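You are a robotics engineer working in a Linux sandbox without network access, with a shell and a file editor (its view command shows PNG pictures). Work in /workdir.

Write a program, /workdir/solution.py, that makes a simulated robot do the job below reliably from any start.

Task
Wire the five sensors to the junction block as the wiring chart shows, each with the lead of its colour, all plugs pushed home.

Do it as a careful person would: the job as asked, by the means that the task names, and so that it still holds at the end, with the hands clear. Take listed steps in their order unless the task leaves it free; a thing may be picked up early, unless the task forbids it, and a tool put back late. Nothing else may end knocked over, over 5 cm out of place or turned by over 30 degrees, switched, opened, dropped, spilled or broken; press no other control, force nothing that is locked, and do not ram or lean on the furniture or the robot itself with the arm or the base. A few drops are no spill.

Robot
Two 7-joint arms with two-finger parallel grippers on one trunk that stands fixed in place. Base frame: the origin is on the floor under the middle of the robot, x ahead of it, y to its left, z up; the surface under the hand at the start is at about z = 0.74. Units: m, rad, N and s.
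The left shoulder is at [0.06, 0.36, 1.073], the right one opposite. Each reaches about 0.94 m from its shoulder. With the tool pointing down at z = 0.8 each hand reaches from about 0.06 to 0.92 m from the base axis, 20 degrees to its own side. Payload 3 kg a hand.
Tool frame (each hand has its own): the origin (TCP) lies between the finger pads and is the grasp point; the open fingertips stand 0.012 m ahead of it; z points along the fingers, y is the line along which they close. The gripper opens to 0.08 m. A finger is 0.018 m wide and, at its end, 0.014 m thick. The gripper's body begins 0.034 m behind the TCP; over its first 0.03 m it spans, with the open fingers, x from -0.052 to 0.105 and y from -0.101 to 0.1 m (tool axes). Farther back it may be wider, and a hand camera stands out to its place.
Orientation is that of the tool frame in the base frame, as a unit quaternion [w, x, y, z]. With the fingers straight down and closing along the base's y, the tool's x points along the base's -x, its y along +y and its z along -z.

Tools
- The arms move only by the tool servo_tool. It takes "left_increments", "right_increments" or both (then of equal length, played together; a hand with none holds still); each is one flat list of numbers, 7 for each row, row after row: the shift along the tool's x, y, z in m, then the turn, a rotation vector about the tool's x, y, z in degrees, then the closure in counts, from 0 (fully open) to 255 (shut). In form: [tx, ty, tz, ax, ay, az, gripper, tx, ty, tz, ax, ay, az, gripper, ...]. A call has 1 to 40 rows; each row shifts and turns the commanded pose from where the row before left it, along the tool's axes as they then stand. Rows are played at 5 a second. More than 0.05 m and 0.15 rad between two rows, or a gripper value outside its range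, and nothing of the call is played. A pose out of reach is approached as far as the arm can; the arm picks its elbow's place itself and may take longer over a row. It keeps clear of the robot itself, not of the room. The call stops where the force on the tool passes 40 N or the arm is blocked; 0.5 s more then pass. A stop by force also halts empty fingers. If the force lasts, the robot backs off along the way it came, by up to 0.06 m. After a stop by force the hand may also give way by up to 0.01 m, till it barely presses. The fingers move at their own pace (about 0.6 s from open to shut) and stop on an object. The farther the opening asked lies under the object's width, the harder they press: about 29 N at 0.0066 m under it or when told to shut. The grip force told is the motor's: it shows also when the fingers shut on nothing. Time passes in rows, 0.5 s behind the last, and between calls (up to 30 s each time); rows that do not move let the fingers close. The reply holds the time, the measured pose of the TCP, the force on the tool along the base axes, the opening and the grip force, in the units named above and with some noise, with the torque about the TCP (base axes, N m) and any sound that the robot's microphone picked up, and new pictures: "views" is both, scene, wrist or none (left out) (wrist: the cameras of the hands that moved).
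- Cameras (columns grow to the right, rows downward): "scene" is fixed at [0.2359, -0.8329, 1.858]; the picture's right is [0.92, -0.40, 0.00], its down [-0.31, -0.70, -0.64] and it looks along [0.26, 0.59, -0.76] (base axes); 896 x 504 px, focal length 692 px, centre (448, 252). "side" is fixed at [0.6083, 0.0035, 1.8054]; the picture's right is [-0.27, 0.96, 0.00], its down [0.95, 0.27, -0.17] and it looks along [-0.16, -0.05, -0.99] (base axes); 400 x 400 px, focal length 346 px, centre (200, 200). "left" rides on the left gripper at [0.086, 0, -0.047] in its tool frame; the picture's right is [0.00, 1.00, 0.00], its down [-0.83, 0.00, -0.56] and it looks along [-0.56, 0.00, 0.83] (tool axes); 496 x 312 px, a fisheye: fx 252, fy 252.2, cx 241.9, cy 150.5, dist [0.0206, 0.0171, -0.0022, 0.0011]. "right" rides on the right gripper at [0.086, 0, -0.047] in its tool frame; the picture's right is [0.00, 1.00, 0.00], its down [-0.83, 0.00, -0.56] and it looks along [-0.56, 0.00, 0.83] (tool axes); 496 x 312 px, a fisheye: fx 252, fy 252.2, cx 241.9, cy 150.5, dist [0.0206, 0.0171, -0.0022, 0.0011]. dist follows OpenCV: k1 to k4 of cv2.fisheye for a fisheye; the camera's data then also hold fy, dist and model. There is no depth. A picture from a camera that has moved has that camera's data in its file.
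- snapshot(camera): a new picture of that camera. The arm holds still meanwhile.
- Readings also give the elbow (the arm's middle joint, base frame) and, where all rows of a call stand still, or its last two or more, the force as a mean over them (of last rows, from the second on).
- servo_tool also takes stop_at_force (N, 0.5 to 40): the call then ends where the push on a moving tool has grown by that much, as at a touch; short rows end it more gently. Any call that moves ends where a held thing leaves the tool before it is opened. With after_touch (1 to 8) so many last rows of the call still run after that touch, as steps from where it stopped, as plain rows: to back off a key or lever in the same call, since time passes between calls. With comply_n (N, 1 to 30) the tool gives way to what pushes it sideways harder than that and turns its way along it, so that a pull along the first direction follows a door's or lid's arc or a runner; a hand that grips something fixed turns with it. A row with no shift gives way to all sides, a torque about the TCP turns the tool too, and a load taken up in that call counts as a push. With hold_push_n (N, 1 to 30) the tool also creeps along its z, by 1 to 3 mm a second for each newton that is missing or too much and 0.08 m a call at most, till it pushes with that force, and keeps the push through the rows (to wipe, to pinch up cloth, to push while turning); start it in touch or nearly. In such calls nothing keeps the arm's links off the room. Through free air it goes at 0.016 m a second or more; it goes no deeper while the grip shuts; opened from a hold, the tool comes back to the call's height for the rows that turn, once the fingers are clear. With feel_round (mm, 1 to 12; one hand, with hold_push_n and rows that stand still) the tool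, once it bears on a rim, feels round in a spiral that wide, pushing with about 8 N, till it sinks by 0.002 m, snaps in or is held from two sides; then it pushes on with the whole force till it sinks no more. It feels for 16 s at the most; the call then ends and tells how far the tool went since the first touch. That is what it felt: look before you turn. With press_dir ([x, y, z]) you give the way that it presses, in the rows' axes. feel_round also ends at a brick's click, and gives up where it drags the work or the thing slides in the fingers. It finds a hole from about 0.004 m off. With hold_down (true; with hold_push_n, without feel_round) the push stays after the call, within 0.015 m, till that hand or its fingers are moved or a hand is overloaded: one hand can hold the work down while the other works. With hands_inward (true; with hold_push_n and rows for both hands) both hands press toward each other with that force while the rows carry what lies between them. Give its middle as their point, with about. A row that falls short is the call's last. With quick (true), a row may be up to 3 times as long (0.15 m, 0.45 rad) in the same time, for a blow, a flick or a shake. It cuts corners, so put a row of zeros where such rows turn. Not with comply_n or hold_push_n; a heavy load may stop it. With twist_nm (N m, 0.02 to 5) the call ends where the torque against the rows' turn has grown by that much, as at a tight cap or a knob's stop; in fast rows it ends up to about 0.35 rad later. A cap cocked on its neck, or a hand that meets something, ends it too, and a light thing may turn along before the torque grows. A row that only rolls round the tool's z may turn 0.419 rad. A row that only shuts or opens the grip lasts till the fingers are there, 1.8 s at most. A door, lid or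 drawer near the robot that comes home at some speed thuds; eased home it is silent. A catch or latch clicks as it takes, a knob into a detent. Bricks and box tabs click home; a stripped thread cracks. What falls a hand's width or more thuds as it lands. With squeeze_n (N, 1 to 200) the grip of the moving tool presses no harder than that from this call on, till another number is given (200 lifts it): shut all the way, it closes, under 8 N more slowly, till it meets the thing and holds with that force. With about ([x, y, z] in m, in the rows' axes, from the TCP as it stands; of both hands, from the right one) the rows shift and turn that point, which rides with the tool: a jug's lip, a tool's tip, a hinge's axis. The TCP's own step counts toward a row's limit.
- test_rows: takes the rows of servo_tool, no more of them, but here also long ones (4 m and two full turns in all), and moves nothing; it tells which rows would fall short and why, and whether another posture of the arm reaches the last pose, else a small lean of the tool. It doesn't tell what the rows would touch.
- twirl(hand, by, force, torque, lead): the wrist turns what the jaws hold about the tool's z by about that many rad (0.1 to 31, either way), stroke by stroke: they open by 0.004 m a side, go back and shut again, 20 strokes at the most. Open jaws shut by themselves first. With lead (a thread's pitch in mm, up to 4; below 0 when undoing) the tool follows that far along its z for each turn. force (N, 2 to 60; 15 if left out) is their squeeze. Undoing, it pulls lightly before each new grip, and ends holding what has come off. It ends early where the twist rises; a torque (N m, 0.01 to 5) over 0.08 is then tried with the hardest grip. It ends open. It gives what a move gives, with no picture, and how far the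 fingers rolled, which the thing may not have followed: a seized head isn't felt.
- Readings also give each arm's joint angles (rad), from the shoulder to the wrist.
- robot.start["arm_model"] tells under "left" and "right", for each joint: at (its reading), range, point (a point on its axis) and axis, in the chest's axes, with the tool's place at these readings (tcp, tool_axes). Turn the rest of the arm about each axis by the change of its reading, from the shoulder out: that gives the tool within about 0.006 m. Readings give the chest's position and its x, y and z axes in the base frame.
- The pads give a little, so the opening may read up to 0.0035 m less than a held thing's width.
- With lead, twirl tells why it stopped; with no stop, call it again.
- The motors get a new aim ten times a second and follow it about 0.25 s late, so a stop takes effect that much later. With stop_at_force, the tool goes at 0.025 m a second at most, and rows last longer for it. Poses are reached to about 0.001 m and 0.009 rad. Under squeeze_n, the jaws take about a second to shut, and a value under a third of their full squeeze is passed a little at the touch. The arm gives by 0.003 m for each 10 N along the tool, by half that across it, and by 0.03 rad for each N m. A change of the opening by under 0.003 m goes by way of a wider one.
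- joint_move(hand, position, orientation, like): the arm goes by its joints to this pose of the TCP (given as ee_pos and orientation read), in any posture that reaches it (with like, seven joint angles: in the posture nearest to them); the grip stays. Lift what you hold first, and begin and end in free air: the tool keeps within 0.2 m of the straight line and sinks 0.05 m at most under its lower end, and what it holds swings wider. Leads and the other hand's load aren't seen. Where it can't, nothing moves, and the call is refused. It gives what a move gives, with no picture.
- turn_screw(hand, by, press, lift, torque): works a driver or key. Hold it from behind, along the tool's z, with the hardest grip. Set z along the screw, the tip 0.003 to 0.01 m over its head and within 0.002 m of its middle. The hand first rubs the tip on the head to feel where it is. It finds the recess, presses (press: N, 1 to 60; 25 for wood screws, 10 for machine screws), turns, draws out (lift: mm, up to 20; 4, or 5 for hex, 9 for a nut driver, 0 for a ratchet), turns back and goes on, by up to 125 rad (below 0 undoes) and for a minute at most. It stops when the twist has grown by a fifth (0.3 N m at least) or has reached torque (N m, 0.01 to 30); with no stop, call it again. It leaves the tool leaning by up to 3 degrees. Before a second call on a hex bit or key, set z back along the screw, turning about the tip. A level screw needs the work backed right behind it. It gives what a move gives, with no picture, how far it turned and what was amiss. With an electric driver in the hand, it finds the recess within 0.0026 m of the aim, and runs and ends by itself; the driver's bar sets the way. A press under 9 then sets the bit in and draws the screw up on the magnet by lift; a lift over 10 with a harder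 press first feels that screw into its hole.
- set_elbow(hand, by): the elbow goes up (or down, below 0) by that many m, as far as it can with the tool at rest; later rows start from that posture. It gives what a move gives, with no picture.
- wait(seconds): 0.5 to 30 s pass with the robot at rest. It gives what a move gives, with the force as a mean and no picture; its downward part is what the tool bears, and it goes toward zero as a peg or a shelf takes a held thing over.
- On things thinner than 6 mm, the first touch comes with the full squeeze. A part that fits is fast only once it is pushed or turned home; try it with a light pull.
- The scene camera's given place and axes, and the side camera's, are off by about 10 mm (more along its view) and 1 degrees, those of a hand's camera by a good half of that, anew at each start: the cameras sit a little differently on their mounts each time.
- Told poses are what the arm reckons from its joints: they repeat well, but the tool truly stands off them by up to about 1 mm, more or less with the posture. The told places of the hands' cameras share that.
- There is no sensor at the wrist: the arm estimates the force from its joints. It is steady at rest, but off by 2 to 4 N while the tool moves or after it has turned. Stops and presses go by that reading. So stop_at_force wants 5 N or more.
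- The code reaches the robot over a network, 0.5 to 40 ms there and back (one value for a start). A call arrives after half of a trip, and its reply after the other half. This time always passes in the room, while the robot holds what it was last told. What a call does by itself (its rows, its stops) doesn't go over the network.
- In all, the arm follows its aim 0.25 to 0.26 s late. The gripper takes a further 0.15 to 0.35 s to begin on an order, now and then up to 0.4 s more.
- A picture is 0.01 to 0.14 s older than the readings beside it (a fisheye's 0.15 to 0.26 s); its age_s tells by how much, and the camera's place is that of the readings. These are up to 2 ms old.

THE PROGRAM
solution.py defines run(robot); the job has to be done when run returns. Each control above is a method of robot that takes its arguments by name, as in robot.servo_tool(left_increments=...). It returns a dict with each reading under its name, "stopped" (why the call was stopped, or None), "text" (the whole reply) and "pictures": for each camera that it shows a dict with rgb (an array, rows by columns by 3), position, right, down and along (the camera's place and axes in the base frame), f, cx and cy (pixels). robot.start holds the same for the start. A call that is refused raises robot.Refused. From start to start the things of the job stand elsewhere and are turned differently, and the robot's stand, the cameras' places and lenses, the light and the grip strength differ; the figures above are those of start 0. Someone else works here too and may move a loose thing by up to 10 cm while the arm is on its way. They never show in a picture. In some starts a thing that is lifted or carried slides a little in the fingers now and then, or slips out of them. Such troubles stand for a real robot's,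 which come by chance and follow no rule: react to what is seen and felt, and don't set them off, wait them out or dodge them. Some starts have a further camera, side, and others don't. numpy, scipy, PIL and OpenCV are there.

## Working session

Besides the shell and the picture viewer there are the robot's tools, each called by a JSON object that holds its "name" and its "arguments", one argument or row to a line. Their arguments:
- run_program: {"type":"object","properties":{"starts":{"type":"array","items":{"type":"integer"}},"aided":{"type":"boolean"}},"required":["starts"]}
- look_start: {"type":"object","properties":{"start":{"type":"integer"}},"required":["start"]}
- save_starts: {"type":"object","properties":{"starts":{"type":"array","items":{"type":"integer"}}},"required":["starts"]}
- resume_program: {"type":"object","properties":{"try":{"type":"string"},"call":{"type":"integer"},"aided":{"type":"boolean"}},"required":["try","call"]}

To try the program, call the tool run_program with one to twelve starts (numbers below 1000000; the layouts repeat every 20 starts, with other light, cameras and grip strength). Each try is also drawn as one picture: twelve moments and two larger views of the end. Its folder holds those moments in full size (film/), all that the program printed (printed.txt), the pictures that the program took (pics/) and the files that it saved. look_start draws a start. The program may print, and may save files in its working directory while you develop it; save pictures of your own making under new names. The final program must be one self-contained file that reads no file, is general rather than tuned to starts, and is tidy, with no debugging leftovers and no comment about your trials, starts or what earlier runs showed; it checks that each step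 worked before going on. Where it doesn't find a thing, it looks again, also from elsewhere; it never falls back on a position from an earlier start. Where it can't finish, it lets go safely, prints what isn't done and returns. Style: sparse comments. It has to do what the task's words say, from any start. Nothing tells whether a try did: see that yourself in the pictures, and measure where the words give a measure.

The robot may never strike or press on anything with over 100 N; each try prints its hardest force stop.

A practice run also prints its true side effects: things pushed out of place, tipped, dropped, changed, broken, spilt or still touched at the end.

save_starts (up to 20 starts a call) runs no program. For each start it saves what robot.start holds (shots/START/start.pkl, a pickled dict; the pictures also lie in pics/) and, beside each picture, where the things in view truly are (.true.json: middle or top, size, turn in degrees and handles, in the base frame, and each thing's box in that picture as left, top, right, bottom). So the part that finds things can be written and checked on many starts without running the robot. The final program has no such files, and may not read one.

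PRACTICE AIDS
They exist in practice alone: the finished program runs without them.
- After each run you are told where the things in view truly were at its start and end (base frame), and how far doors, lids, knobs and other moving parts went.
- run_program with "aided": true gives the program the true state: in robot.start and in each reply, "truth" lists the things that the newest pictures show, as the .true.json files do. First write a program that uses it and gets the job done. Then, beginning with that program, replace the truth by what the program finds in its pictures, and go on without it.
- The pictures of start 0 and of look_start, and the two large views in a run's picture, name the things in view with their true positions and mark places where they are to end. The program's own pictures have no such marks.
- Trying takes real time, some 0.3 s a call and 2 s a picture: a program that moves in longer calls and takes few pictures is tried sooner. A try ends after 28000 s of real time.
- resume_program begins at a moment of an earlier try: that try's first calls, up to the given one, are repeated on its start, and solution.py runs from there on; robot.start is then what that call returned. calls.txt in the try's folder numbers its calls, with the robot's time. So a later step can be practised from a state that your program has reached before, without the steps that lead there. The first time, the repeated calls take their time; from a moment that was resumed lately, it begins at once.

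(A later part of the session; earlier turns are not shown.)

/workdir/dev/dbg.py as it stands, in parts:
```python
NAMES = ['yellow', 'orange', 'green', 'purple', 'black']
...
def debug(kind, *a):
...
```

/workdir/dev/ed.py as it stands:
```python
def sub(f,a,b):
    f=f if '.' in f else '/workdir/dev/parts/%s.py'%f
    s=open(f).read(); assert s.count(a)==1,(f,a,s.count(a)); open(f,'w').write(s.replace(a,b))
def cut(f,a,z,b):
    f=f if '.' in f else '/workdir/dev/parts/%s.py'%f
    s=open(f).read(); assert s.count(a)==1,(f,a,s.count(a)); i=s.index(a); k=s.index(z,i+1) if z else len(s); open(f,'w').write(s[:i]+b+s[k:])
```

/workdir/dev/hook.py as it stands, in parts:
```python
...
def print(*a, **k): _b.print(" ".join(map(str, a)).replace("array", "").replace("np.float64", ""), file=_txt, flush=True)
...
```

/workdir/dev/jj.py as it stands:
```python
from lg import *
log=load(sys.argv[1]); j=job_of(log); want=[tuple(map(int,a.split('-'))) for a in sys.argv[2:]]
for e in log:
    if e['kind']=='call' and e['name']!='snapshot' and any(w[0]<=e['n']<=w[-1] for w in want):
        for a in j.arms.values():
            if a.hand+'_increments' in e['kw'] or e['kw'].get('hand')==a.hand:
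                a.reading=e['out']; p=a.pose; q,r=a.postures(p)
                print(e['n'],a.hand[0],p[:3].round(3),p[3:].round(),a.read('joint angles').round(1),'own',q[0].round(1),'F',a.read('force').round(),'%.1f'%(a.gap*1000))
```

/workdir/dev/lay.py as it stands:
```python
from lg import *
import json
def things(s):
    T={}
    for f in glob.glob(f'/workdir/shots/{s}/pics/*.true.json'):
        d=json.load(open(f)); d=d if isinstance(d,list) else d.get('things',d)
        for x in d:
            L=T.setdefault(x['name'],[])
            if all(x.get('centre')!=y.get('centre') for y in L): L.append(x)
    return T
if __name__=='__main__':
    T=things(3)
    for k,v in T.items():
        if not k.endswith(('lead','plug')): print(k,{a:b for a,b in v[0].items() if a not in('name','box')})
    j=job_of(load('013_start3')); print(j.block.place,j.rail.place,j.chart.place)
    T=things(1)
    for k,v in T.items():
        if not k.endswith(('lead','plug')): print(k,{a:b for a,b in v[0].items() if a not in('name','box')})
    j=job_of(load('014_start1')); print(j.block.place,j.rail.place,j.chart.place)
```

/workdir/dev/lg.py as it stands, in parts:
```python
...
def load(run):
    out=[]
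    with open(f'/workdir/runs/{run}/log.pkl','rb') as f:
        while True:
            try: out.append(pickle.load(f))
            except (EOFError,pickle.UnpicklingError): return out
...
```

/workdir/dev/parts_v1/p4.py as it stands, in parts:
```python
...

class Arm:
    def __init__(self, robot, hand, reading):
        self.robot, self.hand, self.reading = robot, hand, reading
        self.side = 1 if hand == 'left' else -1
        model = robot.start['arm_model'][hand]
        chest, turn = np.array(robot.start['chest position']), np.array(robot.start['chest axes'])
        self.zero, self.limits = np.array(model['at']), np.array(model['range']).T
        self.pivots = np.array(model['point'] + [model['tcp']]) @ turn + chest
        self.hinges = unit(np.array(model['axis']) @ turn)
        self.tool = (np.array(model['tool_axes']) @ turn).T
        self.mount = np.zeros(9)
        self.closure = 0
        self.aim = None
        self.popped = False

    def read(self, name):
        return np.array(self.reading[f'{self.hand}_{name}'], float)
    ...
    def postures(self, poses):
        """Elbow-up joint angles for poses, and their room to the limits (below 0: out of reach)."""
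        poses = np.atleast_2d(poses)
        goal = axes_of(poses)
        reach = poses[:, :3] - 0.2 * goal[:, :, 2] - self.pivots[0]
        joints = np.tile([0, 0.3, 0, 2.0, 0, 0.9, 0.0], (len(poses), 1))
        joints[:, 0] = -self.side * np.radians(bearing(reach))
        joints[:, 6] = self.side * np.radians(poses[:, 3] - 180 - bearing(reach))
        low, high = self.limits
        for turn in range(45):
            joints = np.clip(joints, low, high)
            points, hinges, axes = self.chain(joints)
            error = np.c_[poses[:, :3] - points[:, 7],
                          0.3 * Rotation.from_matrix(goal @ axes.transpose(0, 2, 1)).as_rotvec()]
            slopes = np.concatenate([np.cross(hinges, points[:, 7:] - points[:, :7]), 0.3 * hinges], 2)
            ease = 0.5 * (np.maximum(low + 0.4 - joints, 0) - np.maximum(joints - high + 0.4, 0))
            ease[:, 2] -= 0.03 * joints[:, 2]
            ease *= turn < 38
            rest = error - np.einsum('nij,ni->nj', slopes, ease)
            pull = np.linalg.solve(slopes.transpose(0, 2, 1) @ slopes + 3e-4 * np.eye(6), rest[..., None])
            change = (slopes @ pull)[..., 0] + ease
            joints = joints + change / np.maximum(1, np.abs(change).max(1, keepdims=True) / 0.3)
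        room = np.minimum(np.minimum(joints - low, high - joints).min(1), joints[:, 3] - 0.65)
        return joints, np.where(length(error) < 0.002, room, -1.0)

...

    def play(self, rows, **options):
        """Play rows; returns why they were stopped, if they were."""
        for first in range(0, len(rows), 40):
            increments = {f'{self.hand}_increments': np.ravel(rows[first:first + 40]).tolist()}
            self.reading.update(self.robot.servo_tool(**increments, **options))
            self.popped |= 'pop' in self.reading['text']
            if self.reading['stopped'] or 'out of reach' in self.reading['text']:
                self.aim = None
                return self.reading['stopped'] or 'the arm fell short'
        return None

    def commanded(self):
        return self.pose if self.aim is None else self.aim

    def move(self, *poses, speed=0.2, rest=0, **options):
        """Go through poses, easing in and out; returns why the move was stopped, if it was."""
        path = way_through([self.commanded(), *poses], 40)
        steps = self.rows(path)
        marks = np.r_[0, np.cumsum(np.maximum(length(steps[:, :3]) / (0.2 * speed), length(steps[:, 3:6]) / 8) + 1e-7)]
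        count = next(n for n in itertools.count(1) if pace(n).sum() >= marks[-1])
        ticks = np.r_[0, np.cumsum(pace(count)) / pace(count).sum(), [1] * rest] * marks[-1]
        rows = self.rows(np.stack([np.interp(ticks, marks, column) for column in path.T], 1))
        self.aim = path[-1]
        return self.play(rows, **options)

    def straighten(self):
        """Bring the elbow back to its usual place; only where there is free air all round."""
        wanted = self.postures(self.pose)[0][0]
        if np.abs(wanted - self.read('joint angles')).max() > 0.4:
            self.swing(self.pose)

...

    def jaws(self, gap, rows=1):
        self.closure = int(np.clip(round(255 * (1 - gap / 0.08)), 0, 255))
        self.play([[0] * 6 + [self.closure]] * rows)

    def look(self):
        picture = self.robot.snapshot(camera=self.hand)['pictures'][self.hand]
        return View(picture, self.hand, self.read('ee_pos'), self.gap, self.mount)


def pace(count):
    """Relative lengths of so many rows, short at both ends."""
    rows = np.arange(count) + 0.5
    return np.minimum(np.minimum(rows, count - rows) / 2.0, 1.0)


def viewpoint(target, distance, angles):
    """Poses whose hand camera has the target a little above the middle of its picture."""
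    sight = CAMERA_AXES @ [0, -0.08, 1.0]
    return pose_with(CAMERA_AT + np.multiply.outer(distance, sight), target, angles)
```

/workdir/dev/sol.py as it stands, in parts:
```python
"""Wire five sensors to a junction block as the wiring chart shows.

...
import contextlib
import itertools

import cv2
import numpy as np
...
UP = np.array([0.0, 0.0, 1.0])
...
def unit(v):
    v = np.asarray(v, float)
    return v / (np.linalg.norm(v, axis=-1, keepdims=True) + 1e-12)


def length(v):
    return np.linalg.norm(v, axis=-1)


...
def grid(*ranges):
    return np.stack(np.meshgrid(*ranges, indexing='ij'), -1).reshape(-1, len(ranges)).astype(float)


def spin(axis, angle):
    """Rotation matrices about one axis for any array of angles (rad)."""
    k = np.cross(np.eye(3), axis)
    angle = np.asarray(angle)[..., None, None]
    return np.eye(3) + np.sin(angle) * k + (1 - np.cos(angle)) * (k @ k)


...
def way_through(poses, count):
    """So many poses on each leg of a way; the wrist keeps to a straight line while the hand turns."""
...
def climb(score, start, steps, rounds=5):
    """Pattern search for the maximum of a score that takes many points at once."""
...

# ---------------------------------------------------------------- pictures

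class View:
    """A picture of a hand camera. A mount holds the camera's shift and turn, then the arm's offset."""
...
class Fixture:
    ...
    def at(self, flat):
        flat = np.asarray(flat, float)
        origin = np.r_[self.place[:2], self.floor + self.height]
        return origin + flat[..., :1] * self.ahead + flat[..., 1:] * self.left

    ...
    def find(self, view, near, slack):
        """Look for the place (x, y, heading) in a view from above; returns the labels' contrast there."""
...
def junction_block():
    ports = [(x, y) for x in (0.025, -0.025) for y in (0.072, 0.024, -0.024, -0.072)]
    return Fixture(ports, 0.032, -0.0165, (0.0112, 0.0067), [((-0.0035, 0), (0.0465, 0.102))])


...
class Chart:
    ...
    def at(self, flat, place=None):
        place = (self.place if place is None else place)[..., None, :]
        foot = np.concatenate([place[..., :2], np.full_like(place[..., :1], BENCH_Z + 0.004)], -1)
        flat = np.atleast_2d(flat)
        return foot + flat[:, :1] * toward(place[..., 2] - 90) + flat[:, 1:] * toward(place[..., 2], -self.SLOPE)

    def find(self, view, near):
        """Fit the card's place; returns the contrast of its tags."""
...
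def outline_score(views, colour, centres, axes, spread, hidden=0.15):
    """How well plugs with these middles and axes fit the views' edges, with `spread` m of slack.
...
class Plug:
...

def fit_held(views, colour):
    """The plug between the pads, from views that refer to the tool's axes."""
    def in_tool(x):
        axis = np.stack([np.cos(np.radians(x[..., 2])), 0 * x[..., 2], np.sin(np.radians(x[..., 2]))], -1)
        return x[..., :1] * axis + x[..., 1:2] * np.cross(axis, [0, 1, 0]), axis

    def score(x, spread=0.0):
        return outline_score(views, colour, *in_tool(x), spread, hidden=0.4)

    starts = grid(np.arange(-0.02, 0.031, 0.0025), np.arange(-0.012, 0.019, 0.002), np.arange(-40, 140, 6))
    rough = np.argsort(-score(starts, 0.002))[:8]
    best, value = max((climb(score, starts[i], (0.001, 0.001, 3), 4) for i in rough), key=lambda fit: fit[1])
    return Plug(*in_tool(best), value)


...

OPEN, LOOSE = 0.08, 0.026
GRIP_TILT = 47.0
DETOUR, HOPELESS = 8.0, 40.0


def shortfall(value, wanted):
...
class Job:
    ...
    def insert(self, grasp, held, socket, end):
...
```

```bash
cd /workdir/dev; cat > t.py <<'EOF'
from lay import *
for s in range(20):
    st=pickle.load(open(f'../shots/{s}/start.pkl','rb')); T=things(s)
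    best=None
    for h in ('left','right'):
        v=View(st['pictures'][h],h,np.array(st[h+'_ee_pos']),0.08,np.zeros(9))
        b=junction_block(); val=b.find(v,[0.6,0,0],0.2)
        if best is None or val>best[0]: best=(val,b)
    val,b=best
    R=spin(UP,np.radians(b.place[2]))
    loc=lambda p:((np.array(p)-b.at([0,0]))@R*1000).round().astype(int)[:2].tolist()
    c=T.get('wiring chart',[{}])[0]
    print(s,'%.2f'%val,b.place.round(2),'chart',loc(c['centre']) if c else '',c.get('yaw',0)+90-b.place[2],*[n[0]+str(loc(np.mean([x['centre'] for x in T[n+' plug']],0))) for n in NAMES if n+' plug' in T])
EOF
python3 t.py
```

```text
0 0.65 [ 0.51 -0.06  0.  ] chart [340, -75] 2.0 y[78, -223] o[-107, 102] g[233, 188] p[-64, -148] b[-95, 192]
1 0.64 [ 0.61 -0.05  0.  ] chart [328, -83] -8.0 y[76, -177] o[-100, 131] g[136, 259] p[-50, -211] b[-90, 215]
2 0.66 [ 0.61 -0.1   0.  ] chart  90.0 y[75, -159] o[-87, 205] g[118, 256] p[4, -261] b[14, 215]
3 0.68 [0.61 0.05 0.  ] chart  90.0 y[120, -224] o[-44, 273] g[125, 202] p[-27, -182] b[-7, 176]
4 0.64 [ 0.5 -0.1  0. ] chart [359, -91] -9.0 y[64, -272] o[-104, 205] g[162, 231] p[82, -147] b[53, 164]
5 0.69 [ 0.66 -0.1   0.  ] chart  90.0 y[82, -208] o[-74, 162] g[124, 222] p[-48, -247] b[54, 143]
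6 0.38 [ 0.51 -0.01  0.  ] chart [364, -103] -12.0 y[53, -256] o[-117, 166] g[202, 225] p[64, -154] b[18, 190]
7 0.68 [0.51 0.01 0.  ] chart  90.0 y[91, -220] o[-59, 174] g[105, 276] p[-31, -198] b[36, 193]
8 0.68 [ 0.56 -0.05  0.  ] chart  90.0 y[76, -154] o[-73, 236] g[143, 267] p[-129, -236] b[75, 184]
9 0.70 [0.5  0.05 0.  ] chart [328, 62] -11.0 y[82, -200] o[-85, 184] g[118, 200] p[-116, -148] b[20, 152]
10 0.70 [0.56 0.1  0.  ] chart  90.0 y[106, -227] o[-60, 170] g[139, 213] p[-74, -202] b[36, 219]
11 0.71 [ 0.56 -0.1   0.  ] chart  90.0 y[47, -250] o[-97, 256] g[130, 252] p[-8, -152] b[-106, 164]
12 0.62 [ 0.6  -0.06  0.  ] chart  90.0 y[115, -211] o[-49, 177] g[119, 212] p[-90, -213] b[35, 186]
13 0.63 [0.51 0.1  0.  ] chart  90.0 y[89, -256] o[-62, 154] g[120, 253] p[-20, -174] b[-7, 227]
14 0.69 [ 0.5  -0.05  0.  ] chart  90.0 y[66, -230] o[-105, 185] g[197, 224] p[-50, -241] b[97, 196]
15 0.72 [0.5  0.05 0.  ] chart  90.0 y[147, -228] o[-96, 129] g[180, 240] p[19, -279] b[6, 173]
16 0.40 [ 0.45 -0.    0.  ] chart [322, -81] 9.0 y[49, -216] o[-118, 109] g[171, 240] p[-50, -217] b[30, 183]
17 0.29 [ 0.52 -0.06  0.  ] chart [322, 126] -2.0 y[42, -225] o[-148, 160] g[121, 229] p[-56, -243] b[-47, 238]
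18 0.55 [0.51 0.   0.  ] chart [362, 37] 6.0 y[117, -212] o[-115, 123] g[149, 216] p[-24, -211] b[-91, 198]
19 0.69 [ 0.61 -0.04  0.  ] chart [310, -73] 1.0 y[66, -148] o[-102, 222] g[152, 191] p[53, -224] b[-46, 180]
```

```bash
cd /workdir/dev; cat > e.py <<'EOF'
from ed import *
# ---- p3
sub('p3','''def fit_held(views, colour):''','''def find_dangling(views, colour, near):
    """The middle of the swing of a plug that hangs somewhere near a point."""
    def sightings(view):
        def score(centres, spread=0.0):
            return outline_score([view], colour, centres, 0 * centres - UP, spread)
        plane = [unit(np.cross(UP, near - view.position)), UP]
        spots = near + grid(np.arange(-0.1, 0.1, 0.003), np.arange(-0.15, 0.15, 0.003)) @ plane
        rough, fits = score(spots, 0.002), []
        for _ in range(4):
            spot = spots[np.argmax(rough)]
            rough[length(spots - spot) < 0.015] = -1
            fits.append(climb(score, spot, [0.001] * 3, 2))
        return unit([centre - view.position for centre, _ in fits]), np.array([value for _, value in fits])

    def agreement(points):
        return np.mean([np.max(values - (length(np.cross(points[:, None] - view.position, rays)) / 0.05) ** 2, 1)
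                        for view, (rays, values) in zip(views, seen)], 0)

    seen = [sightings(view) for view in views]
    points = near + grid(*[np.arange(-0.1, 0.1, 0.008)] * 2, np.arange(-0.15, 0.15, 0.008))
    centre, value = climb(agreement, points[np.argmax(agreement(points) - points[:, 2])], [0.004] * 3)
    debug('sightings', *['%.2f/%.0f' % (v[k], 1000 * d[k]) for w, (r, v) in zip(views, seen) for d in [length(np.cross(centre - w.position, r))] for k in [np.argmax(v - (d / 0.05) ** 2)]])
    return Plug(centre, -UP, value)


def fit_held(views, colour):''')
# ---- p4
cut('p4','class Arm:','''        self.side = 1 if hand''','''class Drive:
    """Plays the rows of one arm or both, and keeps the newest readings."""

    def __init__(self, robot):
        self.robot, self.reading = robot, dict(robot.start)
        self.popped = False

    def heard(self, sound):
        return sound in self.reading['text']

    def play(self, rows, **options):
        """Returns why the rows were stopped, if they were."""
        for first in range(0, max(map(len, rows.values())), 40):
            increments = {f'{arm.hand}_increments': np.ravel(its[first:first + 40]).tolist()
                          for arm, its in rows.items()}
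            self.reading.update(self.robot.servo_tool(**increments, **options))
            self.popped |= self.heard('pop')
            if self.reading['stopped'] or 'out of reach' in self.reading['text']:
                for arm in rows:
                    arm.aim = None
                return self.reading['stopped'] or 'an arm fell short'
        return None

    def move(self, ways, speed=0.2, rest=0, calm=False, **options):
        """Take arms through equally many poses each. A calm move doesn't set a hanging lead swinging."""
        paths = {arm: way_through([arm.commanded(), *poses], 40) for arm, poses in ways.items()}
        steps = np.array([arm.rows(path) for arm, path in paths.items()])
        shares = np.maximum(length(steps[..., :3]) / (0.2 * speed), length(steps[..., 3:6]) / 8).max(0)
        marks = np.r_[0, np.cumsum(shares + 1e-7)]
        beat = next(pace(n) for n in itertools.count(1) if pace(n).sum() >= marks[-1])
        beat = np.r_[0, np.convolve(beat, np.ones(SWING_ROWS if calm else 1)), [0] * rest]
        ticks = np.cumsum(beat) / beat.sum() * marks[-1]
        rows = {}
        for arm, path in paths.items():
            rows[arm] = arm.rows(np.stack([np.interp(ticks, marks, column) for column in path.T], 1))
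            arm.aim = path[-1]
        return self.play(rows, **options)


def pace(count):
    """Relative lengths of so many rows, short at both ends."""
    rows = np.arange(count) + 0.5
    return np.minimum(np.minimum(rows, count - rows) / 2.0, 1.0)


class Arm:
    def __init__(self, drive, hand):
        robot = drive.robot
        self.robot, self.drive, self.hand, self.reading = robot, drive, hand, drive.reading
''')
sub('p4','''        self.aim = None
        self.popped = False

    def read''','''        self.aim = None
        self.hold = None

    def read''')
cut('p4','''    def play(self, rows, **options):
        """Play rows''','    def commanded','')
cut('p4','    def move(self, *poses','    def straighten','''    def move(self, *poses, **options):
        return self.drive.move({self: poses}, **options)

    def stay(self, rows, **options):
        return self.drive.play({self: [[0] * 6 + [self.closure]] * rows}, **options)

''')
cut('p4','    def jaws(self','    def look','''    def jaws(self, gap, rows=0):
        """Set the opening, at once or, with no rows to wait, along with the next move."""
        self.closure = round(255 * (1 - gap / OPEN))
        self.stay(rows)

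''')
s=open('parts/p4.py').read(); i=s.rindex('def pace'); k=s.index('def viewpoint'); open('parts/p4.py','w').write(s[:i]+s[k:])
sub('p4','class Drive:','''OPEN, LOOSE = 0.08, 0.026
SWING_ROWS = 6


class Drive:''')
sub('p4','''        room = np.minimum(np.minimum(joints - low, high - joints).min(1), joints[:, 3] - 0.65)''','''        room = np.c_[joints - low, high - joints, joints[:, 3] - 0.65, joints[:, 5]].min(1)''')
sub('p1','import itertools\n','import itertools\nimport time\n')
EOF
python3 e.py; python3 - <<'EOF'
import sys; sys.path.insert(0,'/workdir/dev')
import pickle
st=pickle.load(open('/workdir/shots/0/start.pkl','rb')); print(st['arm_model']['left']['range'])
EOF
python3 jj.py 013_start0 100-135 | cut -c1-150 | head -30
```

```text
[[-2.86234, 2.86234], [-1.72788, 1.72788], [-2.86234, 2.86234], [0.10472, 3.03687], [-2.86234, 2.86234], [-0.57596, 3.12414], [-3.64774, 2.07694]]
100 r [ 0.466 -0.351  0.759] [ 75. -20.   0.] [-1.8 -0.8  2.2  2.5  0.9  0.5  1.4] own [ 1.1  0.6 -0.8  2.5  0.5  0.4  1.7] F [-0. -1.  1.] 3.1
101 r [ 0.467 -0.351  0.759] [ 75. -20.   0.] [-1.8 -0.8  2.2  2.5  0.9  0.5  1.4] own [ 1.1  0.6 -0.8  2.5  0.5  0.4  1.7] F [-1. -1. -1.] 26.3
102 r [ 0.47  -0.342  0.847] [ 75. -20.   0.] [-1.5 -0.7  1.8  2.6  0.7  0.7  1.5] own [ 1.5  0.4 -1.2  2.6  0.2  0.6  1.9] F [-1. -1. -3.] 26.3
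103 r [ 0.504 -0.376  0.907] [120.  15.  17.] [-2.  -0.4  2.   2.3  0.5  1.2  0.7] own [-0.1  0.2  0.   2.3  0.1  1.1  1. ] F [ 1.  1. -2.] 80.1
105 r [ 0.421 -0.425  0.907] [120.  15. -17.] [-1.2 -0.3  1.   2.8  1.   0.8 -0. ] own [-0.4 -0.2  0.1  2.8  0.7  0.7  0.2] F [ 3.  0. -1.] 80.1
107 r [ 0.499 -0.465  0.891] [120.  42.   0.] [-1.2  0.5  0.9  2.1  0.1  1.2  0.7] own [-0.5  0.3  0.1  2.1  0.4  1.3  0.4] F [ 3.  0. -2.] 80.1
109 r [ 0.459 -0.378  0.8  ] [247.  24.  -0.] [-0.9  0.4  0.9  2.5 -1.   0.9 -0.3] own [ 0.2  0.3 -0.1  2.5 -0.6  0.6 -0.6] F [ 4. -0. -6.] 30.4
111 r [ 0.459 -0.378  0.777] [247.  24.  -0.] [-0.8  0.5  0.8  2.5 -1.1  0.9 -0.2] own [ 0.2  0.3 -0.1  2.5 -0.7  0.6 -0.5] F [ 4. -1. -5.] 30.4
112 r [ 0.459 -0.378  0.76 ] [247.  24.  -0.] [-0.8  0.6  0.8  2.5 -1.2  0.9 -0.2] own [ 0.2  0.4 -0.2  2.5 -0.7  0.5 -0.5] F [-2.  1.  1.] 30.4
113 r [ 0.459 -0.378  0.76 ] [247.  24.  -0.] [-0.8  0.6  0.8  2.5 -1.2  0.9 -0.2] own [ 0.2  0.4 -0.2  2.5 -0.7  0.5 -0.5] F [-2.  1.  1.] 13.0
114 r [ 0.459 -0.378  0.8  ] [247.  24.  -0.] [-0.9  0.4  0.9  2.5 -1.   0.9 -0.3] own [ 0.2  0.3 -0.1  2.5 -0.6  0.6 -0.6] F [-1. -0. -1.] 13.0
115 r [ 0.469 -0.121  0.994] [195. -10. -32.] [-0.6 -0.3  1.   2.5  1.1  0.9 -0.6] own [ 0.4 -0.2  0.1  2.6  0.9  0.7 -0.5] F [1. 2. 4.] 13.0
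116 l [ 0.537 -0.024  1.058] [180.  18.  45.] [-0.3  0.3  0.8  2.   0.7  1.  -0. ] own [ 0.4  0.2  0.1  1.9  0.9  1.2 -0.1] F [-2.  2.  2.] 80.1
117 r [ 0.469 -0.121  0.994] [195. -10. -32.] [-0.6 -0.3  1.   2.5  1.1  0.9 -0.6] own [ 0.4 -0.2  0.1  2.6  0.9  0.7 -0.5] F [0. 2. 1.] 13.0
120 r [ 0.47  -0.121  0.994] [162. -10. -24.] [-0.6 -0.5  1.2  2.6  1.2  0.6 -0. ] own [ 0.5 -0.2  0.   2.7  0.5  0.3  0.4] F [-2.  1.  2.] 13.0
123 l [0.33 0.64 1.08] [180.   0.   0.] [-0.9 -0.5  0.1  2.5  0.1  1.1 -0.9] own [-0.8 -0.5 -0.   2.5 -0.   1.1 -0.8] F [-1. -0.  1.] 80.1
124 r [ 0.658 -0.17   0.853] [245. -37.  -0.] [-0.6  0.7  0.9  2.2  0.4  0.1 -1.4] own [-0.1  0.5  0.4  2.1  1.1  0.4 -1.9] F [0. 1. 1.] 13.0
125 r [ 0.657 -0.17   0.835] [245. -38.  -0.] [-0.6  0.8  0.8  2.2  0.4  0.1 -1.5] own [-0.1  0.6  0.4  2.1  1.1  0.3 -2. ] F [-1. -0.  2.] 13.0
127 r [ 0.661 -0.172  0.822] [245. -38.   0.] [-0.6  0.8  0.8  2.1  0.3  0.1 -1.5] own [-0.2  0.6  0.5  2.   1.1  0.3 -2. ] F [-2. -1.  0.] 13.0
128 r [ 0.661 -0.172  0.822] [245. -38.   0.] [-0.6  0.8  0.8  2.1  0.3  0.1 -1.5] own [-0.2  0.6  0.5  2.   1.1  0.3 -2. ] F [-1. -1. -0.] 13.0
129 r [ 0.66  -0.173  0.822] [245. -38.  -0.] [-0.6  0.8  0.8  2.1  0.3  0.1 -1.5] own [-0.2  0.6  0.5  2.   1.1  0.3 -2. ] F [-1. -2. -0.] 26.0
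130 r [ 0.64  -0.217  0.937] [245. -38.  -0.] [-0.9  0.5  1.1  2.3  0.4  0.3 -1.4] own [-0.   0.3  0.2  2.2  1.1  0.6 -1.9] F [ 1.  0. -1.] 26.0
131 r [ 0.496 -0.174  0.941] [120.  15.  17.] [-0.3  0.2  0.6  2.2  0.1  1.1  1.4] own [0.3 0.1 0.  2.2 0.2 1.1 1.3] F [-4. -0.  1.] 79.8
133 r [ 0.421 -0.248  0.905] [140.  15. -17.] [-0.3 -0.2  0.5  2.8  0.9  0.7  0.2] own [ 0.1 -0.2  0.1  2.8  0.8  0.6  0.2] F [-1.  0.  2.] 79.8
135 r [ 0.487 -0.277  0.889] [120.  42.  -0.] [-0.4  0.2  0.4  2.4  0.6  1.1  0.6] own [-0.1  0.2  0.1  2.3  0.7  1.1  0.6] F [-2. -2.  2.] 79.8
```

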